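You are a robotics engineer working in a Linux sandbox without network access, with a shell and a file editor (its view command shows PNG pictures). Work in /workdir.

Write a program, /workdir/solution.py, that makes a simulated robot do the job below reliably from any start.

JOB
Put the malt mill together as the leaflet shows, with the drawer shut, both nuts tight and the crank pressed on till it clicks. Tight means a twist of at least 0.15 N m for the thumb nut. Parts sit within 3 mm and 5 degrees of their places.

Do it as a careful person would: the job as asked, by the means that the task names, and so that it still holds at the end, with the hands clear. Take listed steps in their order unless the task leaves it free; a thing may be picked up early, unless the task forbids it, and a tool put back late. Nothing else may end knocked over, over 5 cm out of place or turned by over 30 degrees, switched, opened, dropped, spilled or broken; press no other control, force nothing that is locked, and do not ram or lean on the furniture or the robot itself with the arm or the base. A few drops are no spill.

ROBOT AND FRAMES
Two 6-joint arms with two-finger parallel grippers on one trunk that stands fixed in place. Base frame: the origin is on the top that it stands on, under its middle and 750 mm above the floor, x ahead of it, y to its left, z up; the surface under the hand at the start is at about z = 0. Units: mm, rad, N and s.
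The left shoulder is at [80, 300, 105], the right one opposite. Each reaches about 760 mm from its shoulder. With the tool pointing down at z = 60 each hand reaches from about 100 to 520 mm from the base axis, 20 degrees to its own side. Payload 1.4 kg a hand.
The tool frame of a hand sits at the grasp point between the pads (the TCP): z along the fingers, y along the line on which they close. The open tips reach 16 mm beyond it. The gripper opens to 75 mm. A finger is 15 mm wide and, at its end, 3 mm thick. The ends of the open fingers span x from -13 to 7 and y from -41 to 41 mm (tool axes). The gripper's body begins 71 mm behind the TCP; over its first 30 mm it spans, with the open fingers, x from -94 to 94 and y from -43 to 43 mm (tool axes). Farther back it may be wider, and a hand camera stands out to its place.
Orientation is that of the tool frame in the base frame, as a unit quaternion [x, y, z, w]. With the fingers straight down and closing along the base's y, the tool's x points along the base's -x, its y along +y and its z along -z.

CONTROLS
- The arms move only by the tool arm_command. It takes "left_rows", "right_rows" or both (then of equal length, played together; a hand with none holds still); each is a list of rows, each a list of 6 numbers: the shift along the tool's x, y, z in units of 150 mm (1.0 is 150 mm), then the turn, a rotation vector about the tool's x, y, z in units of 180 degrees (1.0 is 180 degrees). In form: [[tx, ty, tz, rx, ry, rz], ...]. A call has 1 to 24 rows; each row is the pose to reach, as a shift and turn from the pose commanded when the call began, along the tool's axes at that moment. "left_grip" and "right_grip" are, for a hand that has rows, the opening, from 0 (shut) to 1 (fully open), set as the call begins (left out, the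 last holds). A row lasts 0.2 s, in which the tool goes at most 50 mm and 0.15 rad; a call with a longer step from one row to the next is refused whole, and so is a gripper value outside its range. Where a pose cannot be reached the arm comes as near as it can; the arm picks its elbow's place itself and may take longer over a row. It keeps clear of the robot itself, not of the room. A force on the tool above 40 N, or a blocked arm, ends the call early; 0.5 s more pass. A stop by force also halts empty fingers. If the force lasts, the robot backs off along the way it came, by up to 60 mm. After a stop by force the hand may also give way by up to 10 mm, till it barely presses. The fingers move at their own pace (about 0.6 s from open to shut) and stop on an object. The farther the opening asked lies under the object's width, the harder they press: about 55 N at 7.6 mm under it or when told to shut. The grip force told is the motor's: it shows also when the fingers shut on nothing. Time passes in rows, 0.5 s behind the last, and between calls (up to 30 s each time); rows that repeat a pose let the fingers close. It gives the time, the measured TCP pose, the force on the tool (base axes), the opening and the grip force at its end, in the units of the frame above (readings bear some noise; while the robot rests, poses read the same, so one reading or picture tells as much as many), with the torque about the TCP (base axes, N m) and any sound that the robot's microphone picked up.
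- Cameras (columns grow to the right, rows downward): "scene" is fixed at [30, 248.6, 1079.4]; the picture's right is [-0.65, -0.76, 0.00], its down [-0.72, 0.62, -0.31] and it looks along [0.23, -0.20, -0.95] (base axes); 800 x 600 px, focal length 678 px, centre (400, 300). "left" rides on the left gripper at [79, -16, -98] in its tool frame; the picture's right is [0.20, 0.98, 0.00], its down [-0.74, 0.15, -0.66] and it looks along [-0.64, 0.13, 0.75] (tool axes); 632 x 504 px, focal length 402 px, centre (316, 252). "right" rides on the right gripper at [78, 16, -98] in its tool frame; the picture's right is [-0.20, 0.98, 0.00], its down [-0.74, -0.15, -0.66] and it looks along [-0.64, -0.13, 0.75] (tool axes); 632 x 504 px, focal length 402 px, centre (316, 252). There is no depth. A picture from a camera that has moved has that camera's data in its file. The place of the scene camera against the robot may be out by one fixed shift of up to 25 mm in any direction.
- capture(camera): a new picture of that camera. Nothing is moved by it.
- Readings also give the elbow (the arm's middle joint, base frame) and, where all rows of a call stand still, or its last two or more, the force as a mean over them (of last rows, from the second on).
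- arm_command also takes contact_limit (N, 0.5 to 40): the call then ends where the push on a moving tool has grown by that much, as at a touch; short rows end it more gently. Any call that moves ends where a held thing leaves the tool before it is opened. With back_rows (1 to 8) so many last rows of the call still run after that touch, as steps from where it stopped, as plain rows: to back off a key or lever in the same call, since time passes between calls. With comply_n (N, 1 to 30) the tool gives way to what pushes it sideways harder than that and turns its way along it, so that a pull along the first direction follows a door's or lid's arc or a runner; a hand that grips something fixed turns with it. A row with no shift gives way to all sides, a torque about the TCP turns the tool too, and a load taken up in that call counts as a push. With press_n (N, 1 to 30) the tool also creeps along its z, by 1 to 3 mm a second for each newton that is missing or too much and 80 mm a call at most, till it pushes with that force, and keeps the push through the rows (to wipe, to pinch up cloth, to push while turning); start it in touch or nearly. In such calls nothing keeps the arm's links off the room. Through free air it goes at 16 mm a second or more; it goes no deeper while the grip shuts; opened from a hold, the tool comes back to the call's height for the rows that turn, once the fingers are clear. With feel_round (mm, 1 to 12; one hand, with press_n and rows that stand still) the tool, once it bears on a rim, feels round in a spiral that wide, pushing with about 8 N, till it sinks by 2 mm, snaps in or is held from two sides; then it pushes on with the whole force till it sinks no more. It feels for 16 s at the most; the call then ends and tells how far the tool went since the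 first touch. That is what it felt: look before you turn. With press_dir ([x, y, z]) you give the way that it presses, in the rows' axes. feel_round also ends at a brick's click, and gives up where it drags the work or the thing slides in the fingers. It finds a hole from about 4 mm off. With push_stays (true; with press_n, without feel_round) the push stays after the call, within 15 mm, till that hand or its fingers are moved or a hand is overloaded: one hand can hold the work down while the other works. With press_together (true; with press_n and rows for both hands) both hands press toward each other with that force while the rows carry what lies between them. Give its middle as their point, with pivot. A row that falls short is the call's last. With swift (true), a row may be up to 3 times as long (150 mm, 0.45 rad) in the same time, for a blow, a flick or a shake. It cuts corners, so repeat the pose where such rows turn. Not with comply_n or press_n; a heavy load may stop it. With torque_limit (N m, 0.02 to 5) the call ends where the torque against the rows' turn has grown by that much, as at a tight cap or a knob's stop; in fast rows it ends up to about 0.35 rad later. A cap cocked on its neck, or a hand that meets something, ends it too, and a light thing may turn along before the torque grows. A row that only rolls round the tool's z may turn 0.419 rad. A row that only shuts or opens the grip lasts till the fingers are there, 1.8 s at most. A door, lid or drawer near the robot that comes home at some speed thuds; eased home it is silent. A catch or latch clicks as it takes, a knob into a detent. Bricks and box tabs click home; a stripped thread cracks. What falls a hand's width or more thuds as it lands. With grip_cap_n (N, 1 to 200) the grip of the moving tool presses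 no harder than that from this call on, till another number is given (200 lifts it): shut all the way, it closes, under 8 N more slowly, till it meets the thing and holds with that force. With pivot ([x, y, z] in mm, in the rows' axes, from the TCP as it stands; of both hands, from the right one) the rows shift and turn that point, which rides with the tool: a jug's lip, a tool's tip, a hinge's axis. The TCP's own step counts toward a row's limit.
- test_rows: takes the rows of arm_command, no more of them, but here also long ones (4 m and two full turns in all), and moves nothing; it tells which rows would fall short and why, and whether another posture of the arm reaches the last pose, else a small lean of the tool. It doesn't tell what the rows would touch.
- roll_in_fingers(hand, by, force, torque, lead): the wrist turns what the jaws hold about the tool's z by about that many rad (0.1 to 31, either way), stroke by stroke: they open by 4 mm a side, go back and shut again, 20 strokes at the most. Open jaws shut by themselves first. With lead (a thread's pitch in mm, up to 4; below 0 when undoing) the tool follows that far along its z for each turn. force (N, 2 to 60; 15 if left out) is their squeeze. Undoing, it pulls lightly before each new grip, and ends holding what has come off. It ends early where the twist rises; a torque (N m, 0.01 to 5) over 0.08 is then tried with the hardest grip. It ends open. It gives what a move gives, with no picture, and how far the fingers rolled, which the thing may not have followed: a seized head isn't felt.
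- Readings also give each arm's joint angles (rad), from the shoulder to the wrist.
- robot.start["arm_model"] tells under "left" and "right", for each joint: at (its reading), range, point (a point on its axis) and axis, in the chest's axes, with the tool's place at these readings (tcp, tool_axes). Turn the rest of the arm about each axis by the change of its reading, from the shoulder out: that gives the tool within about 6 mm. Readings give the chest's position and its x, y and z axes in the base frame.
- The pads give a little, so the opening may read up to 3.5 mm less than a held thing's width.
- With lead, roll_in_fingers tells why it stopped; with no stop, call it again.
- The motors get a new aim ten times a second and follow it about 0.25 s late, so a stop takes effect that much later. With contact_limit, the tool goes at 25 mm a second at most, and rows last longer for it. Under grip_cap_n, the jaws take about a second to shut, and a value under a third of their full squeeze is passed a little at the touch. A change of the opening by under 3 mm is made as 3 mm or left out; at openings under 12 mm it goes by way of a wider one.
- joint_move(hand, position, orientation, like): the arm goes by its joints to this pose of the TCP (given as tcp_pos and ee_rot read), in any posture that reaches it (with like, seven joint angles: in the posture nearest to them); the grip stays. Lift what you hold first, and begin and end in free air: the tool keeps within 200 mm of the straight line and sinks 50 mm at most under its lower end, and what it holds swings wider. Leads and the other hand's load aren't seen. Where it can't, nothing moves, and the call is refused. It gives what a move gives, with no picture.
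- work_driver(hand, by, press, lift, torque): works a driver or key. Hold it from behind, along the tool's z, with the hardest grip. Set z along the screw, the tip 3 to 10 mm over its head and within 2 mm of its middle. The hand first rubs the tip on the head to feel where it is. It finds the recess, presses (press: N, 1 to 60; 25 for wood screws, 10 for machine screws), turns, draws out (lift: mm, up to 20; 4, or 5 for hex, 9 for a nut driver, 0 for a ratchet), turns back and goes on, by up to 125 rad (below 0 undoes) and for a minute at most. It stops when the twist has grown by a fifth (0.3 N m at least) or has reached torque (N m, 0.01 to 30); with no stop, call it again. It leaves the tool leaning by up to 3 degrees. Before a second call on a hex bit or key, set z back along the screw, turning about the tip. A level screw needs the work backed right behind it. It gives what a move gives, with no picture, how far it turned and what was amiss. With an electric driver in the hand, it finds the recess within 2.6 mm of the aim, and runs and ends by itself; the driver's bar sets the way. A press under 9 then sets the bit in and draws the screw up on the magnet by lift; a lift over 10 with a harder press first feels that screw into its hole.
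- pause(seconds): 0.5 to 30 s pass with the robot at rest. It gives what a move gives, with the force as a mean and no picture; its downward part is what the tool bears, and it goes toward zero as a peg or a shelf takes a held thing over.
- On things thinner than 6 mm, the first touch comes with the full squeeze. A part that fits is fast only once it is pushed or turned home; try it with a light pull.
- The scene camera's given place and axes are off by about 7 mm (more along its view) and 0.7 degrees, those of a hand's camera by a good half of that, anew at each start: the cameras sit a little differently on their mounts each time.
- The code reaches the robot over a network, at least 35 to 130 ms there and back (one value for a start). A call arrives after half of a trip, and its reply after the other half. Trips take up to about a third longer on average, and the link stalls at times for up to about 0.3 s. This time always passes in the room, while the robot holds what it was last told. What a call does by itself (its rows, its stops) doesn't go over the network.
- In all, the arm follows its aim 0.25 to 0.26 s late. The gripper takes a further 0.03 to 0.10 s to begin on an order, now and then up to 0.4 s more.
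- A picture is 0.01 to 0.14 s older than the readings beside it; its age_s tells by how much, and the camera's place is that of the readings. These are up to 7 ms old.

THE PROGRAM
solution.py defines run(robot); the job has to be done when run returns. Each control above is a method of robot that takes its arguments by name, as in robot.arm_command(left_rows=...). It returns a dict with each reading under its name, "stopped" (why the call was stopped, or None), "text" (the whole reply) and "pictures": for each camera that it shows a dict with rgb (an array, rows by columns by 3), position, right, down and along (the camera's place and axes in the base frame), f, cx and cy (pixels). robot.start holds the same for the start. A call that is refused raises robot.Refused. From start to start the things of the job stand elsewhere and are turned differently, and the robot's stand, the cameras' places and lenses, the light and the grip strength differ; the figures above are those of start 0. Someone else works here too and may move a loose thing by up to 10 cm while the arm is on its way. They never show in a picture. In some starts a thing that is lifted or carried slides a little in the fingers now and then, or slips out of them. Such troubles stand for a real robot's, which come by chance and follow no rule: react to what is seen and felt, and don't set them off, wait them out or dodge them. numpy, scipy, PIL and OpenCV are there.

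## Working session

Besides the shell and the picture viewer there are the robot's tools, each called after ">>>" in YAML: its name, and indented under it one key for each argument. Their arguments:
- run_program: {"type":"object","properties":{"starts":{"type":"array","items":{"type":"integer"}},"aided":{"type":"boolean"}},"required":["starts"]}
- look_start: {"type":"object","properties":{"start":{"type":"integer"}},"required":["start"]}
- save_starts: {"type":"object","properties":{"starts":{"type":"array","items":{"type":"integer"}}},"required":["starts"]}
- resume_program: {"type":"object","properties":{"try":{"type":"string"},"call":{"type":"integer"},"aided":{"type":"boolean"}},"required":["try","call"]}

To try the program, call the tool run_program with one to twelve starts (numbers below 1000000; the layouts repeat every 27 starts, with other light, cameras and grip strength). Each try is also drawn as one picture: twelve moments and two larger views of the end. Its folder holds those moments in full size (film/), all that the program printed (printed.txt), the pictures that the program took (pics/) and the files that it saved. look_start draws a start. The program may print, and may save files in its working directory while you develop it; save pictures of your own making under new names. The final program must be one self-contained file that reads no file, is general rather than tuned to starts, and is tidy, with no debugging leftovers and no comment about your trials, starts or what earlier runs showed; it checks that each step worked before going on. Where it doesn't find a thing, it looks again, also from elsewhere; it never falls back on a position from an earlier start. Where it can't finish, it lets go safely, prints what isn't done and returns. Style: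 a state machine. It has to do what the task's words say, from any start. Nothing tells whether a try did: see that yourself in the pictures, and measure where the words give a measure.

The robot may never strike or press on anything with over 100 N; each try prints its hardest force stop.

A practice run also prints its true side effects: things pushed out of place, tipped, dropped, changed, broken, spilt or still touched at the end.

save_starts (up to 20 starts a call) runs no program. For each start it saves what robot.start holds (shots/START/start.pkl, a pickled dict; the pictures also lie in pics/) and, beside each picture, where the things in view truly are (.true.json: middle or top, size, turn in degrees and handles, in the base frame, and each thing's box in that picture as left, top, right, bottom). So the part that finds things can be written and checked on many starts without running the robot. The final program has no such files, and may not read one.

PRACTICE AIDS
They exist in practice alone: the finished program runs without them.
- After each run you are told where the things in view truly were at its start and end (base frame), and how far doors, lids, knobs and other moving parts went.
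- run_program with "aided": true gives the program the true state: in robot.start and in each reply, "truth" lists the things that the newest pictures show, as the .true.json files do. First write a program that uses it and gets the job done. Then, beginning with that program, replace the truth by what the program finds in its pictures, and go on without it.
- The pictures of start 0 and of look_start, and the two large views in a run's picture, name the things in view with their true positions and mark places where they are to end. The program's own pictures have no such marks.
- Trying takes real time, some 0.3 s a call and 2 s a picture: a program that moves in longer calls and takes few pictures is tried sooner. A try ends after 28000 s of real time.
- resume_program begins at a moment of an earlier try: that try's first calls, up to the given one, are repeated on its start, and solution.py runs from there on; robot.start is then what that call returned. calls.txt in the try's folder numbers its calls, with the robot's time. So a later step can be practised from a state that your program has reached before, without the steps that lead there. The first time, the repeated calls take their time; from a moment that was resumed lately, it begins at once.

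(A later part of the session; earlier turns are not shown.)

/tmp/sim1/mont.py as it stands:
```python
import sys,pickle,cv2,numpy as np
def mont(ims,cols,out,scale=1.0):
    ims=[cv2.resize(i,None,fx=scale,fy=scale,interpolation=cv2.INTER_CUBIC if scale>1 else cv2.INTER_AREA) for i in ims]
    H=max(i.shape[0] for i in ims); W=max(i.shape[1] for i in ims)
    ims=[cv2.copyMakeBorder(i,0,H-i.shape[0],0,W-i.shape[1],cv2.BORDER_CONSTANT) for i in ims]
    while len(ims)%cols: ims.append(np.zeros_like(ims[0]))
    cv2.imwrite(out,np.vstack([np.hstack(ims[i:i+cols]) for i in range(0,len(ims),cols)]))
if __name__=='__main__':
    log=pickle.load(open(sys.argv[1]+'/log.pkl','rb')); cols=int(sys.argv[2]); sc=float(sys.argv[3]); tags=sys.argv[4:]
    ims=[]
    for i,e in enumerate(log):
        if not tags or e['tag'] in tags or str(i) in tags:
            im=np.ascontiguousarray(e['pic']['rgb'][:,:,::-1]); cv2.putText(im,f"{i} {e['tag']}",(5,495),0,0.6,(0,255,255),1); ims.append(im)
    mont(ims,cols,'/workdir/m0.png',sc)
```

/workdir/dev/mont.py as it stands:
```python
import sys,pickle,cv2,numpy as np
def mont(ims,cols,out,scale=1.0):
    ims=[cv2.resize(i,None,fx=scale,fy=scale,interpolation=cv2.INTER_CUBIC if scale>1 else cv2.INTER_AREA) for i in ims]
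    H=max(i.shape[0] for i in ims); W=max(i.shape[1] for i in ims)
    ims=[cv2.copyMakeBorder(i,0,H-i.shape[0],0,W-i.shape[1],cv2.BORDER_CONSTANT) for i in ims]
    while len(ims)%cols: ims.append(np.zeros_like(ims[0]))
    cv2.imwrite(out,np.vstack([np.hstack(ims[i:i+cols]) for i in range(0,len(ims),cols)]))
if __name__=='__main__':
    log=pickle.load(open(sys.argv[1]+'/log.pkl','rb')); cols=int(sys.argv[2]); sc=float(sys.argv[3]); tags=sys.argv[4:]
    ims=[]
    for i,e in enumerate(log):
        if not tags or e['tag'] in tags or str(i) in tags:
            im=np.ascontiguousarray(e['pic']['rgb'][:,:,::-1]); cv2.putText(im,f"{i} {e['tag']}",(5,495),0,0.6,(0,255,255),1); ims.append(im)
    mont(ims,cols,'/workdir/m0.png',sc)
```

```bash
cd /workdir
cat dev/lg.sh; cat src/dev_hooks.py; cd dev; W=170 ./lg.sh 053_start6 | tail -90
```

```text
#!/bin/bash
# lg.sh RUN [from [to]]: compact log
grep -vE "^    see |^   find|  nut [0-9]|drag lag|press " /workdir/runs/$1/log.txt | sed 's/== CK /CK /; s/ real [0-9]*//; s/  */ /g' | sed -n "${2:-1},${3:-\$}p" | cut -c1-${W:-150}


# ======================================================================= development only
import os, pickle, sys, time, glob
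np.set_printoptions(precision=1, suppress=True, linewidth=190)
class Spy:
    """Counts calls, keeps truth and a light log."""
    def __init__(s, robot):
        s.robot, s.start, s.Refused, s.calls, s.log, s.last, s.now = robot, robot.start, robot.Refused, 0, [], robot.start, []
        s.note(robot.start)
    def note(s, r):
        if r.get('truth'): s.now = r['truth']
    def __getattr__(s, name):
        if name.startswith('__') or name in ('robot', 'now'): raise AttributeError(name)
        def call(**kw):
            r = getattr(s.robot, name)(**kw); s.calls += 1; s.note(r)
            if name not in ('test_rows', 'capture'):
                s.last = r
                extra = {a: b for a, b in r.items() if a not in s.start and not any(w in a for w in ('joints allow', 'mean force', 'stops so far', 'stopped in', 'truth'))}
                if r['stopped'] or extra: print('  !', s.calls, str(r['stopped'])[:150], str(extra)[:260])
            return r
        return call
def dev_names(w):
    return {**{id(t): ('thing', i) for i, t in enumerate(w.things)}, **{id(h.model): ('model', i) for i, h in enumerate(w.hands)}}
class DevPickler(pickle.Pickler):
    def persistent_id(s, o):
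        if isinstance(o, Spy): return 'spy'
        if isinstance(o, type) and globals().get(o.__name__) is o and o.__module__ == World.__module__: return 'class:' + o.__name__
        if isinstance(o, Shape): return 'shape:' + next((k for k, v in globals().items() if v is o), '')
        if isinstance(o, Pinch): return next('pinch:%d:%d' % (i, j) for i, l in enumerate(PINCHES.values()) for j, p in enumerate(l) if p is o)
        if isinstance(o, (View, Fit, Poke)): return 'none'
def dev_load(path, spy):
    for n in ('feed_nut', 'press_crank', 'start_nut'):
        if not hasattr(Job, n): setattr(Job, n, lambda s: 0)
    class U(pickle.Unpickler):
        def persistent_load(s, k):
            a = k.split(':')
            if a[0] == 'pinch': return list(PINCHES.values())[int(a[1])][int(a[2])]
            return spy if k == 'spy' else None if k == 'none' else globals().get(a[1])
    calls, w = U(open(path, 'rb')).load(); spy.calls = calls
    w.views = []; w.sounds = ''
    for t in w.things + [h.camera for h in w.hands]: t.__dict__.setdefault('last_pose', None); t.__dict__.setdefault('confirmed', False)
    for h in w.hands: h.model.__dict__.setdefault('burden', 0)
    for h in w.hands: h.__dict__.pop('lag', 0)
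    return w
def checkpoint(w, label):
    r = w.robot.pause(seconds=0.5); [h.take_readings(r) for h in w.hands]
    DevPickler(open('ck_%d_%.2f.pkl' % (w.robot.calls, r['t']), 'wb')).dump((w.robot.calls, w))
    print('== CK', label, 'call', w.robot.calls, 't %.0f real %.0f' % (r['t'], time.time() - T0))
def dev_world(robot, kind):
    spy = Spy(robot)
    if robot.start['t'] < 1: return kind(spy), False
    found = []
    for f in glob.glob('/workdir/runs/*/ck_*.pkl'):
        if abs(float(f.split('_')[-1][:-4]) - robot.start['t']) < 1.5:
            w = dev_load(f, spy); found.append((sum(norm(h.told_pose[:3, 3] - robot.start[h.name + '_tcp_pos']) for h in w.hands), -os.path.getmtime(f), f))
    f = min(found)[2]; w = dev_load(f, spy); [h.take_readings(robot.start) for h in w.hands]; print('resumed', f, round(min(found)[0], 1)); return w, True
T0 = time.time(); VERBOSE = False
def dev_draw(view, solids, name, scale=2):
    im = cv2.resize(np.ascontiguousarray(view.rgb[:, :, ::-1]), None, fx=scale, fy=scale, interpolation=cv2.INTER_CUBIC)
    for k, (sh, T) in enumerate(solids):
        I = sh.seen_edges(apply(inv(T), view.camera[:3, 3])); I = I[view.unhidden(apply(T, sh.edges[I]), view.blockers(solids[:k] + solids[k + 1:] + view.intruders))]
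        for p in (view.lens.pixels(apply(inv(view.camera) @ T, sh.edges[I])) + .5) * scale: cv2.circle(im, (int(p[0]), int(p[1])), 1, (0, 0, 255), -1)
    cv2.imwrite(name, im)
def dev_trace(view, thing, fit):
    w = view.hand.world
    if not w.explored: return
    if not fit.good or fit.quality < .4 or norm(fit.off[:3]) > 2.5 or norm(fit.off[3:]) > 1.5 * DEG: print('    see', w.robot.calls, view.hand.name[0], thing.name, 'q %.2f a %d slack %.1f' % (fit.quality, fit.amount, fit.slack), fit.off * np.repeat([1, 57.3], 3), '' if fit.good else 'BAD')
    dev_draw(view, w.solids(), 'v%03d.jpg' % w.robot.calls)
    pickle.dump(dict(rgb=view.rgb, camera=view.camera, tool=view.tool, f=view.lens.f, opening=view.opening, things={t.name: t.pose for t in w.things if t.known}), open('v%03d.pkl' % w.robot.calls, 'wb'))
TRACE = dev_trace
def tr(r, n): return [(t['centre'], t['yaw'], t['tilt']) for t in r.now if n in t['name']]
def err(t, home): return log(inv(home) @ t.local) * np.repeat([1, 57.3], 3)
def lean(T): return round(np.degrees(np.arccos(-T[2, 2])))
def dev_state(w):
    sys.stdout = LOG
    if w.state.__name__ in CK and not isinstance(w.robot.robot, FAKES): checkpoint(w, w.state.__name__ + ' ' + w.task.label)
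CK = ('fetch', 'stand_frame', 'feed', 'fasten'); FAKES = ()
def run(robot):
    w, resumed = dev_world(robot, Job)
    if resumed: dev_renew(w)
    w.run()
def dev_renew(w):
    """New task table for an old checkpoint."""
    old, k, state, move, stood = w.tasks, w.tasks.index(w.task), w.state.__name__, w.move, w.stood_for and w.tasks.index(w.stood_for)
    w.tasks = w.list_tasks(); w.task = w.tasks[k]; w.stood_for = None if stood is None else w.tasks[stood]
    for a, b in zip(old, w.tasks): b.part, b.done, b.parts, b.fed, b.fast = a.part, a.done, a.parts, a.fed, getattr(a, 'fast', a.done)
    w.misses = 0; w.state = getattr(w, state); w.sounds = ''; w.fitted = [t.part for t in w.tasks if t.done]
def dev_truth(w, thing):
    if not DEEP: return ''
    w.robot.capture(camera='scene'); t = [t for t in w.robot.now if 'frame' in t['name']][0]
    return 'true %s %s %s est %s %.1f' % (t['centre'], t['yaw'], t['tilt'], thing.pose[:2, 3], log(thing.pose)[5] / DEG)
DEEP = False
def dev_found(w, thing, fits):
    thing.merits = [round(float(f.merit), 2) for f in fits[:3]]
    if not DEEP is None: print('   find', thing.name, thing.merits, *([apply(fits[0].pose, thing.shape.middle).round(), fits[0].pose[2, :3], round(fits[0].amount)] if fits else []))
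def dev_travel(hand, goal):
    far, turn = gap(hand.pose, hand.model.tool(goal))
    if far > 10 or turn > 2.5 * DEG: print('    travel off', hand.world.robot.calls, hand.name, '%.0f mm %.1f' % (far, turn / DEG), (hand.model.q - goal) / DEG, goal / DEG)
class Log:
    def __init__(s): s.f, s.out = None, sys.stdout
    def write(s, t):
        s.f = s.f or open('log.txt', 'a'); s.f.write(t); s.f.flush()
        if t.startswith(('the ', 'a ', 'The', 'Not', 'Traceback')): s.out.write(t[:110] + '\n')
    def flush(s): pass
LOG = Log()
CK stand_frame the drawer call 55 t 142
 stand [309.7 -89.8] -73.24223888813304 from [329.7 -59.8] -13.242239011391684
 haul right 0.5 [-53.2 -14.1 97.7] 15 25 25
CK stand_frame the drawer call 80 t 180
CK fetch the drawer call 81 t 182
 fetch drawer 2.0 right [-13.5 -54.2 46.6] lean 30 55.0
CK feed the drawer call 102 t 218
 left 22.9 [-0.9 -0. -0.1 -0.6 0.1 -0.1] F [-1. -2. 2.]
 left 12.5 [-0.9 -0. -0. -0.6 0.1 -0.1] F [-2. -2. 2.]
 left 1.5 [-0.5 -0. 0.1 -0.7 0.3 -0.3] F [-2. -0. 0.]
CK fasten the drawer call 114 t 238
 ! 117 stopped in row 5 (right hand): the held thing left the tool; the commanded pose is now the measured one {}
 travel off 117 right 118 mm 49.7 [-51.4 -10.2 -10.7 -13.4 -56.3 -87.9] [100.8 -19.7 135.3 65.7 129.1 47.3]
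 check 4 4 [ 0.3 -0.8 0.1 -0.5 -1.1 0.1]
CK stand_frame the drive roller call 152 t 311
 stand [ 305.4 -101.9] -43.10276096605922 from [305.4 -91.9] -73.10276030962164
 haul right 0.4 [53.2 -2.1 97.7] 15 12 12
CK stand_frame the drive roller call 174 t 341
CK fetch the drive roller call 175 t 343
 fetch drive roller 1.0 right [ 1.4 0. 10.9] lean 7 0.0
CK feed the drive roller call 199 t 384
 left 22.5 off [-0.5 -0.7 -0. ] 1.2 lag [-0.1 1.3 -5. ] F [-2. -2. 10.]
 caught [ 1.2 -0.1 -1. 0.6 6. -2.2]
 left 24.3 off [-0.8 -1.7 0. ] 0.5 lag [ 0.5 1.1 -3.2] F [-3. -1. 12.]
 caught [ 0.7 -1.5 -0.2 0.1 9.2 -0.8]
 left 26.2 off [-1. -2.1 0. ] 0.5 lag [ 0.7 1.1 -3. ] F [-6. -4. 16.]
 caught [ 1.1 -1.8 -4.2 0.3 5.9 -0.7]
 left 27.9 off [-1.1 -1.9 -0. ] 0.3 lag [ 0.6 1.2 -3.2] F [ 0. -4. 2.]
 caught [ 1.1 -2.2 -1.9 -0.2 3. 0.6]
 left 29.8 off [1.9 2. 0. ] 1.5 lag [-2.5 -2.5 -5.8] F [-0. -0. 9.]
 caught [-0.3 3.9 -0.7 2. -0.7 -0. ]
 left 31.2 off [ 0.3 -0.3 0. ] 0.7 lag [-0.5 0.4 -6.3] F [ 1. -2. 9.]
 caught [-0.1 0.7 -0.6 0.5 -0.4 0.1]
 left 31.1 off [-0.8 -1.2 -0. ] 0.3 lag [ 1. 1.6 -5.5] F [-1. -0. 11.]
 caught [-0. -0.2 -1.2 0.1 -0.3 0. ]
 left 31.0 off [ 0.3 -1.4 0. ] 0.7 lag [-0.3 1.7 -4.2] F [ 2. -6. 5.]
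 caught [-0.2 -0.1 -2.1 0.2 -0.7 -0.1]
the drive roller: the drive roller does not go in
CK feed the drive roller call 293 t 482
 left 9.7 off [ 1.1 -1.1 0. ] 0.5 lag [-2.3 3.5 -3.9] F [ 1. -1. 1.]
 caught [ 2.6 1.1 -0.7 0.3 -0.7 0.1]
 left 8.3 off [ 0.5 -2. 0. ] 0.7 lag [-0.4 2.4 -3.2] F [ 2. -0. 3.]
 caught [ 0.6 -1.4 -0.8 1. -0.3 -0.3]
 left 4.1 off [ 0.8 -1.4 0. ] 1.3 lag [-1.5 1.6 -4.4] F [ 2. -4. 4.]
 caught [ 0.8 -0.5 -2.2 0.4 4.2 -1. ]
 left 1.8 off [-0.2 -1.7 0. ] 1.7 lag [-0. 3.2 -4.7] F [-5. -7. 11.]
 caught [ 0.9 -0.6 -1.1 1.2 6. -1.7]
 left 6.7 off [ 0.5 -2. 0. ] 1.0 lag [-0.3 1.2 -3.3] F [-4. -7. 19.]
 caught [ 1.6 -0.2 -0.2 0.3 -0.3 -0.2]
 left 9.5 off [-0.2 -1.5 0. ] 0.5 lag [ 0.1 1. -3.1] F [-1. -8. 14.]
 caught [ 0. -0.1 -3.1 0.5 -0.1 -0. ]
 left 8.9 off [-0.1 0.8 -0. ] 0.7 lag [-0.1 -0.7 -6.1] F [ 1. -10. 9.]
 caught [-0.5 -0.2 -1.8 0.8 0.6 0.2]
 left 9.4 off [-0.4 -0.6 0. ] 0.9 lag [ 0.3 0.6 -6.1] F [-1. -6. 11.]
 caught [-0.8 0.8 -1.7 1.3 -0.7 0.5]
the drive roller: the drive roller does not go in
 regrasp inf stopover inf passing inf [280. 460. 15.8] [0. 0. 1.]
the drive roller: no place is found to put it down
 regrasp inf stopover inf passing inf [280. 460. 15.8] [0. 0. 1.]
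the drive roller: no place is found to put it down
 regrasp inf stopover inf passing inf [280. 460. 15.8] [0. 0. 1.]
the drive roller: no place is found to put it down
 regrasp inf stopover inf passing inf [280. 460. 15.8] [0. 0. 1.]
the drive roller: no place is found to put it down
 regrasp inf stopover inf passing inf [280. 460. 15.8] [0. 0. 1.]
the drive roller: no place is found to put it down
 regrasp inf stopover inf passing inf [280. 460. 15.8] [0. 0. 1.]
the drive roller: no place is found to put it down
 regrasp inf stopover inf passing inf [280. 460. 15.8] [0. 0. 1.]
the drive roller: no place is found to put it down
 travel off 383 right 19 mm 4.9 [-0.3 0.3 0.1 4.2 1.5 -0. ] [-14.3 -25.8 83.1 71.6 90. 0. ]
Not done: the drive roller, the short roller, a bearing cap, a bearing cap, a thumb nut, a thumb nut, the crank, the hopper, the lid.
```

```bash
cd /workdir/dev; sed -n '/CK fetch the drive roller/,/no place/p' ../runs/053_start6/log.txt | sed 's/  */ /g' | cut -c1-130 | head -60; cat crop.py; ls ../runs/053_start6/v2*.jpg | sed 's/.*v//; s/.jpg//' | tr '\n' ' '
```

```text
== CK fetch the drive roller call 175 t 343 real 518
 fetch drive roller 1.0 right [ 1.4 0. 10.9] lean 7 0.0
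 see 178 r roller board q 0.33 a 115 slack 4.6 [ 1.6 -0. -0.3 0.1 -0.3 -0.2] 
 see 189 r frame q 0.44 a 172 slack 2.6 [-1.3 -2.1 -1.5 -0.3 0. 0.3] 
 see 192 l frame q 0.55 a 228 slack 5.0 [-1.6 -3.2 0.7 -0. -0. -0.1] 
 see 192 l drive roller q 0.25 a 152 slack 1.6 [-1.6 0.3 -0.3 -0. -0.2 0.1] 
 see 194 l drive roller q 0.27 a 154 slack 1.6 [-0.3 0.4 -0.5 0. 0.1 0.1] 
== CK feed the drive roller call 199 t 384 real 574
 left 22.5 off [-0.5 -0.7 -0. ] 1.2 lag [-0.1 1.3 -5. ] F [-2. -2. 10.]
 see 209 l drive roller q 0.00 a 119 slack 1.6 [-0.2 0.1 -0.5 0. 0.1 0.1] BAD
 see 210 r frame q 0.36 a 211 slack 1.6 [-1.5 -0.2 -0.2 -0.1 0. 0.3] 
 see 210 r drive roller q 0.60 a 124 slack 6.6 [ 0.7 -0. 0.2 0. 6.6 -0.6] 
 caught [ 1.2 -0.1 -1. 0.6 6. -2.2]
 left 24.3 off [-0.8 -1.7 0. ] 0.5 lag [ 0.5 1.1 -3.2] F [-3. -1. 12.]
 see 218 l drive roller q 0.12 a 134 slack 3.7 [ 0.8 -1.3 1.7 0. 0.2 0. ] BAD
 see 219 r drive roller q 0.40 a 134 slack 6.7 [-0.9 -0.1 1.1 0.1 9.9 -0.1] 
 caught [ 0.7 -1.5 -0.2 0.1 9.2 -0.8]
 left 26.2 off [-1. -2.1 0. ] 0.5 lag [ 0.7 1.1 -3. ] F [-6. -4. 16.]
 see 227 l drive roller q 0.15 a 131 slack 3.8 [ 0.3 -0.7 -0.3 0. 0.3 0. ] BAD
 see 228 r drive roller q 0.46 a 144 slack 6.7 [ 0.6 0.1 -2.8 -0. 6.6 -0.2] 
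 caught [ 1.1 -1.8 -4.2 0.3 5.9 -0.7]
 left 27.9 off [-1.1 -1.9 -0. ] 0.3 lag [ 0.6 1.2 -3.2] F [ 0. -4. 2.]
 see 236 l drive roller q 0.13 a 131 slack 3.8 [-1.3 0.5 -2.1 -0. 0.2 -0. ] BAD
 see 237 r drive roller q 0.46 a 151 slack 6.8 [ 0.1 -0. -0.3 -0. 3.2 0.2] 
 caught [ 1.1 -2.2 -1.9 -0.2 3. 0.6]
 left 29.8 off [1.9 2. 0. ] 1.5 lag [-2.5 -2.5 -5.8] F [-0. -0. 9.]
 see 246 l drive roller q 0.22 a 135 slack 3.8 [-1. 1.8 -0.6 0. 0.2 0.1] BAD
 see 247 r frame q 0.38 a 249 slack 3.6 [-0.9 -0.2 -2. -0. 0. 0.1] 
 caught [-0.3 3.9 -0.7 2. -0.7 -0. ]
 left 31.2 off [ 0.3 -0.3 0. ] 0.7 lag [-0.5 0.4 -6.3] F [ 1. -2. 9.]
 see 255 l drive roller q 0.15 a 136 slack 1.8 [-1.2 0.4 -1.7 0. 0.2 0.2] BAD
 caught [-0.1 0.7 -0.6 0.5 -0.4 0.1]
 left 31.1 off [-0.8 -1.2 -0. ] 0.3 lag [ 1. 1.6 -5.5] F [-1. -0. 11.]
 see 263 l drive roller q 0.01 a 135 slack 1.6 [-1.3 -0.2 -0.3 0. 0. 0.2] BAD
 see 264 r frame q 0.39 a 267 slack 1.5 [-0. -0.4 0. -0.1 0.1 0. ] 
 caught [-0. -0.2 -1.2 0.1 -0.3 0. ]
 left 31.0 off [ 0.3 -1.4 0. ] 0.7 lag [-0.3 1.7 -4.2] F [ 2. -6. 5.]
 see 273 l drive roller q 0.07 a 134 slack 1.5 [-0.8 0.1 -1. -0. 0.3 0.1] BAD
 see 274 r frame q 0.38 a 251 slack 1.5 [-0.6 -0. 0.7 0.1 -0.1 0.1] 
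 caught [-0.2 -0.1 -2.1 0.2 -0.7 -0.1]
the drive roller: the drive roller does not go in
 see 284 r frame q 0.36 a 261 slack 1.7 [ 1. -0.6 1.2 -0.2 -0.1 -0.2] 
 see 287 l drive roller q 0.07 a 160 slack 1.4 [-0.9 -0.2 -1.4 -0. 0.1 0.1] BAD
 see 289 l drive roller q 0.09 a 155 slack 1.6 [-0.6 -0.4 -1.2 -0. 0.1 -0. ] BAD
 see 290 r frame q 0.34 a 254 slack 1.5 [ 1.6 -0.3 0.9 0. -0.2 -0.2] 
== CK feed the drive roller call 293 t 482 real 728
 left 9.7 off [ 1.1 -1.1 0. ] 0.5 lag [-2.3 3.5 -3.9] F [ 1. -1. 1.]
 see 301 l drive roller q -0.00 a 147 slack 1.6 [-0. 0. -1.2 -0. 0.3 -0.1] BAD
 see 302 r frame q 0.34 a 240 slack 1.5 [ 0.4 -0.3 0.5 0. -0.1 -0.1] 
 caught [ 2.6 1.1 -0.7 0.3 -0.7 0.1]
 left 8.3 off [ 0.5 -2. 0. ] 0.7 lag [-0.4 2.4 -3.2] F [ 2. -0. 3.]
 see 311 l drive roller q 0.08 a 144 slack 1.5 [-1.8 -0.2 -0.6 0. 0.1 0.2] BAD
 see 312 r frame q 0.36 a 260 slack 1.5 [ 0.2 -0. 0.1 -0. 0. 0. ] 
 caught [ 0.6 -1.4 -0.8 1. -0.3 -0.3]
 left 4.1 off [ 0.8 -1.4 0. ] 1.3 lag [-1.5 1.6 -4.4] F [ 2. -4. 4.]
 see 322 l drive roller q 0.00 a 136 slack 1.5 [-1. -0.4 0.3 0. 0.3 0.1] BAD
 see 323 r frame q 0.39 a 251 slack 1.5 [-1.2 0.2 -0.3 -0.1 0.2 0.2] 
 see 323 r drive roller q 0.47 a 150 slack 6.8 [-0.2 0. -0.9 0. 5.7 0.2] 
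 caught [ 0.8 -0.5 -2.2 0.4 4.2 -1. ]
 left 1.8 off [-0.2 -1.7 0. ] 1.7 lag [-0. 3.2 -4.7] F [-5. -7. 11.]
# crop.py RUN thing half cols scale calls..: crops round a thing's believed place, with outlines
import sys,pickle,cv2,numpy as np
sys.path.insert(0,'/workdir/dev')
from mont import mont
run,name,half,cols,scale=sys.argv[1],sys.argv[2],int(sys.argv[3]),int(sys.argv[4]),float(sys.argv[5]); ims=[]
for c in sys.argv[6:]:
    raw=c.endswith('r'); n=int(c.rstrip('r')); d=pickle.load(open('/workdir/runs/%s/v%03d.pkl'%(run,n),'rb'))
    im=cv2.resize(np.ascontiguousarray(d['rgb'][:,:,::-1]),None,fx=2,fy=2,interpolation=cv2.INTER_CUBIC) if raw else cv2.imread('/workdir/runs/%s/v%03d.jpg'%(run,n))
    p=np.linalg.inv(d['camera'])@d['things'][name][:,3]; u,v=2*(p[:2]/p[2]*d['f']+(316,252)); h=half*2*d['f']/p[2]
    M=np.array([[200/h,0,200-u*200/h],[0,200/h,200-v*200/h]]); im=cv2.warpAffine(im,M,(400,400),flags=cv2.INTER_CUBIC)
    cv2.putText(im,c,(5,25),0,.8,(0,255,255),2); ims.append(im)
mont(ims,cols,'/workdir/m0.png',scale)
209 210 218 219 227 228 236 237 246 247 255 256 263 264 273 274 280 284 287 289 290 
```

```bash
cd /workdir/dev; python3 crop.py 053_start6 "drive roller" 120 3 1.3 192 194 195 209 210 247 ; cat vm.py | head -20
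```

```text
# vm.py RUN cols scale calls..: montage of saved overlays
import sys,cv2,numpy as np
sys.path.insert(0,'/workdir/dev')
from mont import mont
ims=[]
for c in sys.argv[4:]:
    raw=c.endswith('r')
    if raw:
        import pickle; d=pickle.load(open('/workdir/runs/%s/v%03d.pkl'%(sys.argv[1],int(c[:-1])),'rb')); im=cv2.resize(np.ascontiguousarray(d['rgb'][:,:,::-1]),None,fx=2,fy=2,interpolation=cv2.INTER_CUBIC)
    else: im=cv2.imread('/workdir/runs/%s/v%03d.jpg'%(sys.argv[1],int(c)))
    cv2.putText(im,c,(10,50),0,1.5,(0,255,255),3); ims.append(im)
mont(ims,int(sys.argv[2]),'/workdir/m0.png',float(sys.argv[3]))
```

View /workdir/m0.png

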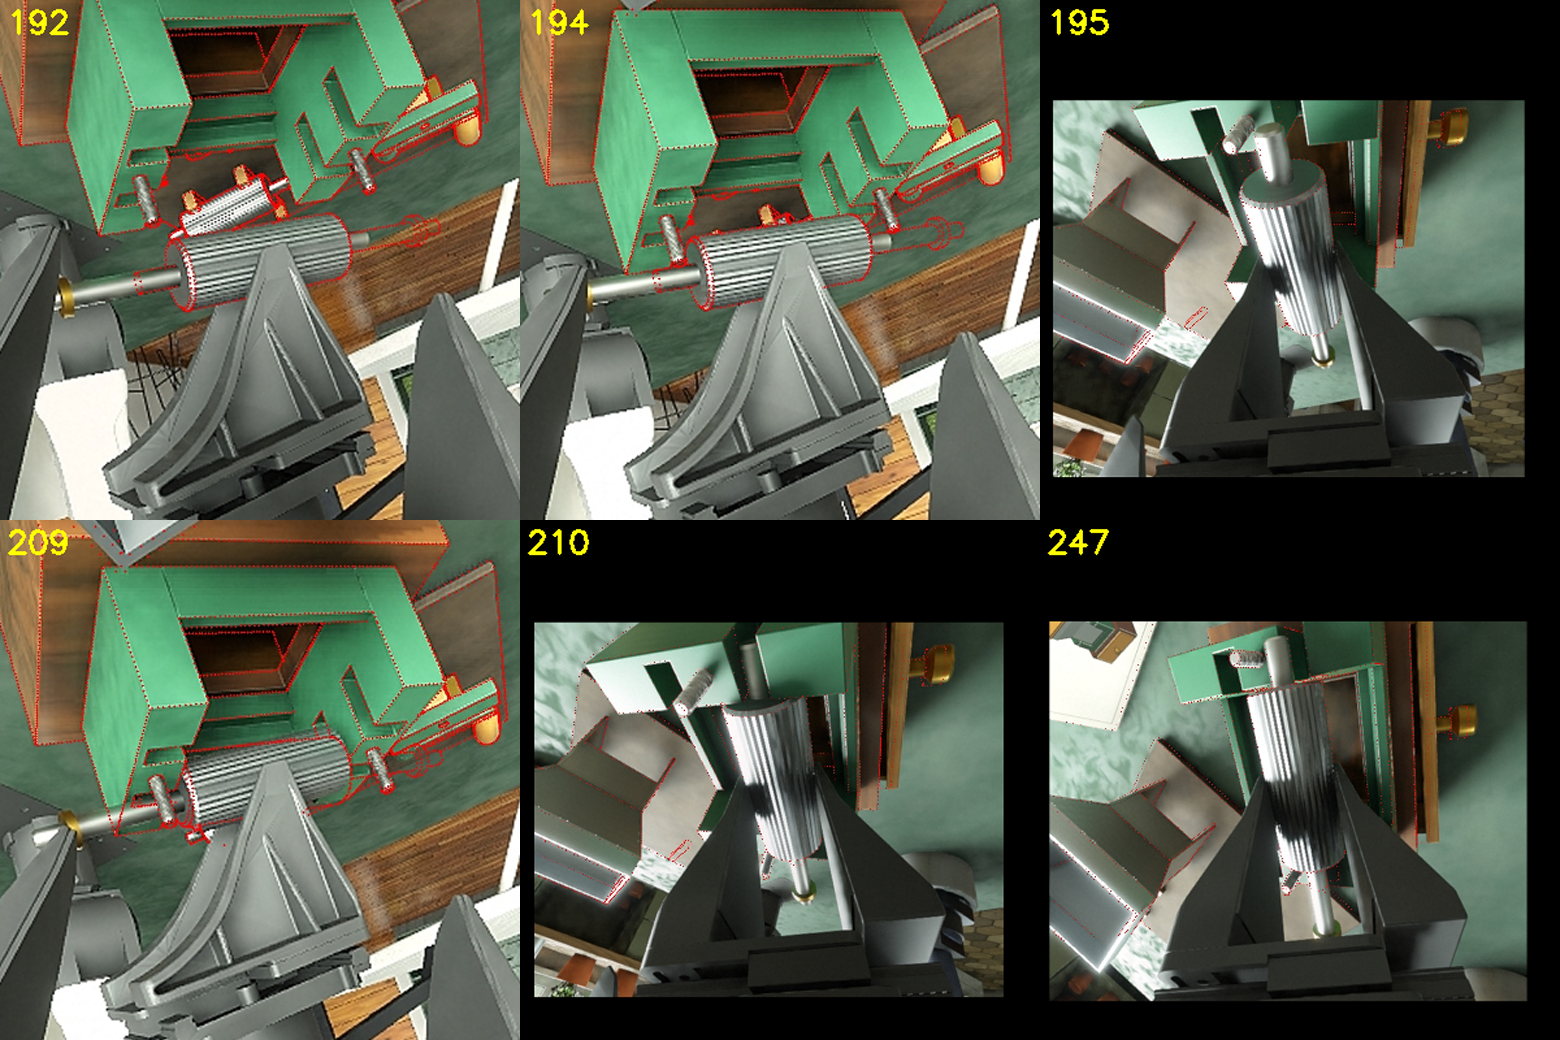

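```bash
cd /workdir/dev; grep -m 22 -E "find|fetch" ../runs/053_start6/log.txt | cut -c1-140; echo; W=170 ./lg.sh 053_start11 | cut -c1-170 | head -60
```

```text
   find leaflet [0.45, 0.25, 0.19] [ 600. -144.  132.] [-0.  -0.1  1. ] 757
   find drawer [0.43, 0.32, 0.3] [203. 152.  34.] [ 0. -0.  1.] 838
   find lid [0.5, 0.5, 0.5] [457. 301.  28.] [ 0.2 -0.   1. ] 1039
   find hopper [0.58, 0.58, 0.48] [380. 109.  79.] [ 0. -0.  1.] 1518
   find roller board [0.37, 0.22, 0.22] [ 296. -379.   18.] [0. 0. 1.] 1242
   find hopper board [0.41, 0.39, 0.38] [300. 184.   7.] [0. 0. 1.] 1215
   find drive roller [0.62, 0.62, 0.62] [ 211. -369.   30.] [0. 0. 1.] 442
   find short roller [0.58, 0.58, 0.57] [ 211. -434.   32.] [-0.   0.2  1. ] 291
   find crank [0.57, 0.57, 0.57] [ 388. -446.   19.] [-0.  1. -0.] 735
   find cap 1 [0.67, 0.67, 0.67] [ 387. -356.   28.] [ 0. -0.  1.] 713
   find cap 2 [0.64, 0.64, 0.64] [ 348. -252.   21.] [-0.  -0.2  1. ] 690
   find nut 1 [0.62, 0.62, 0.62] [ 306. -383.   15.] [-0. -0.  1.] 210
   find nut 2 [0.5, 0.49, 0.49] [ 234. -266.   16.] [-0.1  0.1  1. ] 86
== CK fetch the drawer call 81 t 182 real 308
   fetch drawer 2.0 right [-13.5 -54.2  46.6] lean 30 55.0
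== CK fetch the drive roller call 175 t 343 real 518
   fetch drive roller 1.0 right [ 1.4  0.  10.9] lean 7 0.0

CK stand_frame the drawer call 55 t 139
 stand [333.1 95.5] -81.1324000004155 from [363.1 105.5] -61.132400443381265
 haul left 0.5 [-53.2 9.9 97.7] 15 11 11
CK stand_frame the drawer call 76 t 168
CK fetch the drawer call 77 t 170
 fetch drawer 1.9 left [ 15.8 -54.2 46.9] lean 15 55.0
 ! 90 stopped in row 24 (left hand): the held thing left the tool; the commanded pose is now the measured one {'heard': 'thud'}
the drawer: the drawer slipped out of the fingers
CK fetch the drawer call 109 t 234
 fetch drawer 1.1 left [ 15. -54.2 47. ] lean 2 55.0
 ! 116 stopped in row 4 (left hand): the force on the tool passed its limit at 56 N (the readings are from after the stop); the commanded pose is now the mea {}
the drawer: the fingers missed the drawer
CK fetch the drawer call 119 t 250
 fetch drawer 1.1 left [ 14.6 -54.2 47. ] lean 8 55.0
 ! 124 stopped in row 3 (left hand): the force on the tool passed its limit at 49 N (the readings are from after the stop); the commanded pose is now the mea {}
the drawer: the fingers missed the drawer
CK fetch the drawer call 127 t 260
 fetch drawer 1.1 left [ 14.6 -54.2 47. ] lean 8 55.0
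 ! 132 stopped in row 3 (left hand): the force on the tool passed its limit at 55 N (the readings are from after the stop); the commanded pose is now the mea {}
the drawer: the fingers missed the drawer
CK fetch the drawer call 135 t 268
 fetch drawer 1.1 left [ 14.6 -54.2 47. ] lean 8 55.0
 ! 140 stopped in row 4 (left hand): the force on the tool passed its limit at 58 N (the readings are from after the stop); the commanded pose is now the mea {}
the drawer: the fingers missed the drawer
CK fetch the drawer call 143 t 277
 fetch drawer 1.2 left [-15. -54.2 47. ] lean 1 55.0
 ! 148 stopped in row 5 (left hand): the force on the tool passed its limit at 57 N (the readings are from after the stop); the commanded pose is now the mea {}
the drawer: the fingers missed the drawer
CK fetch the drawer call 151 t 287
 fetch drawer 1.1 left [ 15. -54.2 47. ] lean 6 55.0
 ! 156 stopped in row 4 (left hand): the force on the tool passed its limit at 53 N (the readings are from after the stop); the commanded pose is now the mea {}
the drawer: the fingers missed the drawer
CK fetch the drawer call 159 t 296
 fetch drawer 1.1 left [ 14.6 -54.2 47. ] lean 9 55.0
 ! 164 stopped in row 4 (left hand): the force on the tool passed its limit at 51 N (the readings are from after the stop); the commanded pose is now the mea {}
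the drawer: the fingers missed the drawer
CK fetch the drawer call 167 t 306
 fetch drawer 1.1 left [-15. -54.2 47. ] lean 1 55.0
 ! 172 stopped in row 5 (left hand): the force on the tool passed its limit at 54 N (the readings are from after the stop); the commanded pose is now the mea {}
the drawer: the fingers missed the drawer
Not done: the drawer, the drive roller, the short roller, a bearing cap, a bearing cap, a thumb nut, a thumb nut, the crank, the hopper, the lid.
```

```bash
cd /workdir/dev; sed -n '/CK fetch a thumb nut/,$p' ../runs/053_start8/log.txt | grep -vE "^      nut [0-9]" | sed 's/  */ /g; s/ real [0-9]*//' | cut -c1-130 | head -120
```

```text
== CK fetch a thumb nut call 367 t 556
 fetch nut 2 1.8 right [-2.1 3.6 12.6] lean 25 4.5
 see 371 r roller board q 0.35 a 229 slack 2.5 [-1.8 0.1 0.3 -0. 0. 0.3] 
 see 371 r nut 2 q 0.39 a 69 slack 8.6 [-6.7 8.1 -6.9 -8.5 -2.5 0.3] 
a thumb nut: the nut 2 has to be taken another way
== CK fetch a thumb nut call 373 t 571
 fetch nut 2 1.7 right [ 0.7 -2.7 13. ] lean 4 4.5
 see 376 r nut 2 q 0.17 a 66 slack 3.3 [-0.7 2.9 2.6 0.6 0.2 -0. ] BAD
 see 380 r nut 2 q 0.15 a 72 slack 3.4 [-1.4 2.8 3.2 0.6 0.4 0. ] BAD
 see 384 l nut 2 q 0.25 a 74 slack 5.3 [-0.4 4.9 1.2 -0.8 1.8 0. ] BAD
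 see 388 r nut 2 q 0.11 a 71 slack 3.4 [-0.3 -0.6 0.4 -0.2 -0.7 0. ] BAD
 see 392 l nut 2 q 0.31 a 60 slack 5.3 [-0.3 2. -0.5 -0.4 -0.8 0. ] BAD
a thumb nut: the nut 2 is not where it was
 see 402 r roller board q 0.38 a 155 slack 1.6 [-0.1 -0.5 0.6 0.1 -0.1 0. ] 
 find nut 2 [0.37, 0.35, 0.34] [ 234. -119. 15.] [ 1. 0.1 -0.3] 70
== CK fetch a thumb nut call 403 t 651
 fetch nut 1 1.7 right [-4.1 -1.1 12.6] lean 25 4.5
 see 407 r roller board q 0.35 a 137 slack 1.5 [-0.4 -0.1 -0.2 0.1 -0. 0.1] 
 see 407 r nut 1 q 0.11 a 64 slack 4.1 [-0. 0.8 -0. -6.2 0.6 -0. ] BAD
 see 411 r nut 1 q 0.11 a 73 slack 4.4 [-0.9 0.6 -0.6 -4.4 -1.2 -0.1] BAD
 see 415 l nut 1 q 0.47 a 43 slack 22.0 [-23.3 -25. -3. -2. 0.9 0. ] 
a thumb nut: the nut 1 is not where it was
== CK fetch a thumb nut call 416 t 680
 see 420 r nut 2 q 0.31 a 44 slack 5.0 [-0.4 -1.3 1.3 -1. -2.3 0. ] BAD
 see 423 l nut 2 q 0.57 a 41 slack 22.1 [ -0.8 -2.3 -2.3 2.3 -28.4 0. ] 
a thumb nut: the nut 2 is not where it was
== CK fetch a thumb nut call 424 t 710
a thumb nut: the nut 2 is not where it was
 see 440 l frame q 0.49 a 176 slack 5.8 [0.1 3.8 0.7 0. 0.1 0.1] 
 see 440 r frame q 0.50 a 181 slack 5.0 [-2.3 -1.1 0.3 -0.2 0.1 0.1] 
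 see 440 r frame q 0.47 a 171 slack 2.4 [ 2.7 -0. 0.1 -0. -0.3 0. ] 
 find nut 2 [0.34, 0.33, 0.42] [ 205. -243. 9.] [ 1. 0. -0.] 182
 see 462 l hopper board q 0.38 a 159 slack 1.8 [ 0.2 -0.6 -0.6 -0.1 0. -0.1] 
 find nut 2 [0.34, 0.32, 0.42] [ 205. -243. 9.] [ 1. -0. 0.] 336
== CK fetch a thumb nut call 463 t 813
 fetch nut 2 6.2 right [11. -0. 2.4] lean 1 stopover
 see 466 r nut 2 q 0.40 a 66 slack 4.2 [-0.2 -0.7 -0. -1.5 1.2 0. ] 
 see 468 r nut 2 q 0.32 a 75 slack 2.4 [-0.2 -0.2 0.4 -0.1 -0.1 0. ] 
 see 474 r nut 2 q 0.27 a 54 slack 2.6 [ 1.5 -0.6 -0.1 -0.2 -2. 0. ] BAD
 regrasp inf stopover 5.6 passing inf [ 371.7 -348.3 18.4] [ 1. 0. -0.]
 see 477 r nut 2 q 0.25 a 55 slack 2.6 [ 1.2 -0.7 -0.4 -0.2 -2.3 0. ] BAD
 left 1.6 off [-0.6 -0.3 0. ] 0.7 lag [ 0.7 -0.9 -4. ] F [ 2. 1. 13.]
 see 492 r nut 2 q 0.25 a 66 slack 3.5 [ 1.4 -1.6 -0.6 0.2 0.3 0. ] BAD
 find nut 2 [0.44, 0.44, 0.43] [ 370. -352. 17.] [ 1. -0.1 0. ] 138
== CK fetch a thumb nut call 501 t 885
 fetch nut 2 6.8 right [10.9 -1.4 0. ] lean 2 stopover
 regrasp inf stopover 5.8 passing inf [ 371.2 -352.1 18.4] [ 1. 0. -0.]
 left 3.3 off [-0.3 -0.7 0. ] 0.1 lag [ 0.2 -0.5 -3.1] F [0. 1. 7.]
== CK fetch a thumb nut call 527 t 933
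 fetch nut 2 6.1 right [11. -0. 2.4] lean 1 stopover
 see 530 r roller board q 0.39 a 227 slack 1.9 [ 0.7 -0.5 -0.1 -0.1 -0. -0.1] 
 regrasp inf stopover 5.6 passing inf [ 371.2 -352.1 18.4] [ 1. 0. -0.]
 see 540 r roller board q 0.38 a 202 slack 1.7 [ 0.7 -0. 0. -0.1 0.1 -0. ] 
 left 2.6 off [0.3 0.5 0. ] 0.1 lag [-2.6 -0.8 -3.3] F [ 2. -1. 11.]
 see 553 r nut 2 q 0.62 a 67 slack 2.6 [ 0.4 -0.4 -0.2 0.2 -1.5 -0. ] 
== CK fetch a thumb nut call 554 t 978
 fetch nut 2 6.2 right [11. -0. 2.4] lean 2 stopover
 see 557 r roller board q 0.37 a 231 slack 1.7 [-0.7 0.6 0.2 0. 0.1 0.2] 
 regrasp inf stopover 5.8 passing inf [ 371.7 -348.3 18.4] [ 1. 0. -0.]
 left 4.1 off [0.4 0.5 0. ] 0.6 lag [ 1.8 -0.7 -2.6] F [0. 1. 6.]
 see 579 r nut 2 q 0.51 a 68 slack 2.6 [-0.2 -1.5 1.3 -0.5 1.6 -0. ] 
== CK fetch a thumb nut call 580 t 1025
 fetch nut 2 6.1 right [11. -0. 2.4] lean 2 stopover
 regrasp inf stopover 5.6 passing inf [ 371.7 -348.3 18.4] [ 1. 0. -0.]
 left 25.7 off [-0. -0.5 0. ] 0.3 lag [ 0. 0.2 -3.9] F [-1. 0. 0.]
 see 599 r nut 2 q 0.21 a 68 slack 2.6 [ 0.9 0.5 -3.7 -0.8 1.2 0. ] BAD
 find nut 2 [0.62, 0.61, 0.61] [ 383. -339. 15.] [ 0. -0. 1.] 150
== CK fetch a thumb nut call 607 t 1071
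 fetch nut 2 1.5 right [-3.6 2.1 12.6] lean 24 4.5
 see 623 l nut 2 q 0.26 a 16 slack 1.8 [ 0.4 -0.3 -0.3 -0. 0. 0. ] BAD
 see 625 l nut 2 q 0.19 a 15 slack 2.0 [ 0.6 -0.2 -0.5 -0. -0. -0. ] BAD
== CK feed a thumb nut call 629 t 1101
 left 1.3 off [-1.7 0.3 0. ] 0.3 lag [ 2.7 0.7 -3.2] F [-1. -2. 12.]
 pull [-1.2 -1.6 -1.2] [-1. -2. -1.]
 see 636 l nut 2 q 0.19 a 16 slack 1.9 [ 0.2 -0.1 -0.1 0. -0. 0. ] BAD
 caught [ 1.2 -0.2 7.1 -0. -0.3 0. ]
 left 1.3 off [-1.3 -0.5 0. ] 0.5 lag [ 2. 1.6 -3.5] F [-1. -1. 11.]
 pull [-1.1 -0.8 -0.5] [-1. -1. -2.]
 see 646 l nut 2 q 0.28 a 16 slack 1.8 [ 0.8 -0.4 -0.6 -0. -0. 0. ] BAD
 caught [-0. -0.2 6. 0.1 -0.4 0.1]
 left 1.7 off [-0.9 -1.1 0. ] 0.2 lag [ 2.1 0.6 -3.4] F [0. 0. 8.]
 pull [ 0.6 -0.4 0.1] [-2. -2. -2.]
 see 653 l nut 2 q 0.32 a 15 slack 1.7 [ 0.6 -0.6 -0.2 -0. -0. -0. ] 
 see 654 r nut 2 q 0.55 a 54 slack 4.5 [-0.3 0.3 0.3 -1.6 -4.5 0. ] 
 caught [-1.2 0.3 5.6 -1.7 -4.7 -0.1]
 left 1.7 off [-0.6 -0.6 0. ] 0.2 lag [ 1.8 1.8 -3.9] F [1. 0. 7.]
 pull [ 1.4 0.4 -0.3] [-1. -1. -3.]
 see 662 l nut 2 q 0.36 a 14 slack 4.0 [ 1.1 -0.8 -0.4 -0. 0. -0. ] 
 caught [-1. 0.5 5.4 0.3 0.5 -0.3]
 left 1.0 off [-0. -0.2 0. ] 0.4 lag [-0.1 -0. -3. ] F [-0. 2. 8.]
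 pull [-0.9 -2. 1.3] [-0. -0. -2.]
 see 672 l nut 2 q 0.26 a 14 slack 1.7 [-0.2 0. 0.1 -0. 0. 0. ] BAD
 caught [ 2.3 -1.5 4.8 0.1 0. 0.3]
 left 2.3 off [ 0.1 0.8 -0. ] 0.9 lag [-0.2 -1.5 -3.8] F [ 0. 1. 10.]
 pull [-1.6 -1.8 -0.2] [-2. -2. -2.]
 see 683 l nut 2 q 0.25 a 14 slack 1.7 [-0.1 -0.4 0.3 -0. -0. 0. ] BAD
 see 684 r nut 2 q 0.58 a 54 slack 4.5 [-1.1 0.5 -0.3 -2.8 -3.9 -0. ] 
 caught [ 1.3 -1.2 5.5 -3.2 -5.1 0.1]
 left 0.8 off [-0.3 0.1 0. ] 0.1 lag [ 0.7 1.5 -3.4] F [-2. -3. 8.]
 pull [0.1 0.2 1.7] [-0. 0. -2.]
 see 695 l nut 2 q 0.33 a 12 slack 4.1 [ 0.3 -0.3 0.3 -0. 0. -0. ] 
 caught [-0.3 0.6 3.8 0.5 1.1 0. ]
 left 0.9 off [-0.4 -0.3 0. ] 0.2 lag [ 1.3 0.2 -3.6] F [ 0. 1. 12.]
 pull [-0.5 -0.6 1.2] [-0. -1. -2.]
 see 706 l nut 2 q 0.36 a 14 slack 1.8 [ 0.1 0.2 -0.2 -0. 0. -0. ] 
 caught [ 0.5 -0.6 4.5 0. 0.1 0.2]
 left 3.0 off [-1.7 -1.4 0. ] 0.4 lag [ 2.9 2.9 -5. ] F [ 0. 0. 14.]
 pull [ 0.2 -0.8 -0.2] [-2. -2. -2.]
 caught [-3. -1.6 5.7 -0.1 0. 0.1]
 left 0.4 off [-0.8 0.3 0. ] 0.2 lag [ 2.3 0.4 -3.2] F [-2. -0. 14.]
 pull [ 0.1 -0.1 6.5] [ -2. -1. -18.]
== CK fasten a thumb nut call 732 t 1183
 stroke right 130.0 30
 ! 821 stopped in row 15 (right hand): the torque grew by the amount asked; the commanded pose is now the measured one {}
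 ! 825 stopped in row 3 (right hand): the torque grew by the amount asked; the commanded pose is now the measured one {}
 see 829 l frame q 0.00 a 0 slack 4.4 [0. 0. 0. 0. 0. 0.] BAD
 see 829 l nut 2 q 0.00 a 0 slack 3.9 [ 0. -0. 0. 0. 0. 0.] BAD
 check 1 1 [-0.4 -0.2 0.1 -0.1 0.6 0.1]
== CK fetch a thumb nut call 830 t 1400
a thumb nut: the nut 1 is not where it was
```

```bash
cd /workdir/dev; grep -m 16 -E "find (nut|cap)" ../runs/053_start8/log.txt | cut -c1-140 | head -8; python3 crop.py 053_start8 "nut 2" 40 5 0.8 371 376 380 384 392 420 423 466 474 553; cp ../m0.png ../m1.png; python3 crop.py 053_start8 "nut 1" 50 5 0.8 407 411 415
```

```text
   find cap 1 [0.64, 0.63, 0.63] [ 448. -301.   27.] [ 0. -0.  1.] 428
   find cap 2 [0.62, 0.61, 0.61] [ 448. -356.   27.] [ 0. -0.  1.] 553
   find nut 1 [0.57, 0.57, 0.57] [ 361. -267.   14.] [ 0. -0.  1.] 205
   find nut 2 [0.55, 0.54, 0.54] [ 215. -257.   13.] [ 0. -0.  1.] 104
   find nut 2 [0.37, 0.35, 0.34] [ 234. -119.   15.] [ 1.   0.1 -0.3] 70
   find nut 2 [0.34, 0.33, 0.42] [ 205. -243.    9.] [ 1.  0. -0.] 182
   find nut 2 [0.34, 0.32, 0.42] [ 205. -243.    9.] [ 1. -0.  0.] 336
   find nut 2 [0.44, 0.44, 0.43] [ 370. -352.   17.] [ 1.  -0.1  0. ] 138
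```

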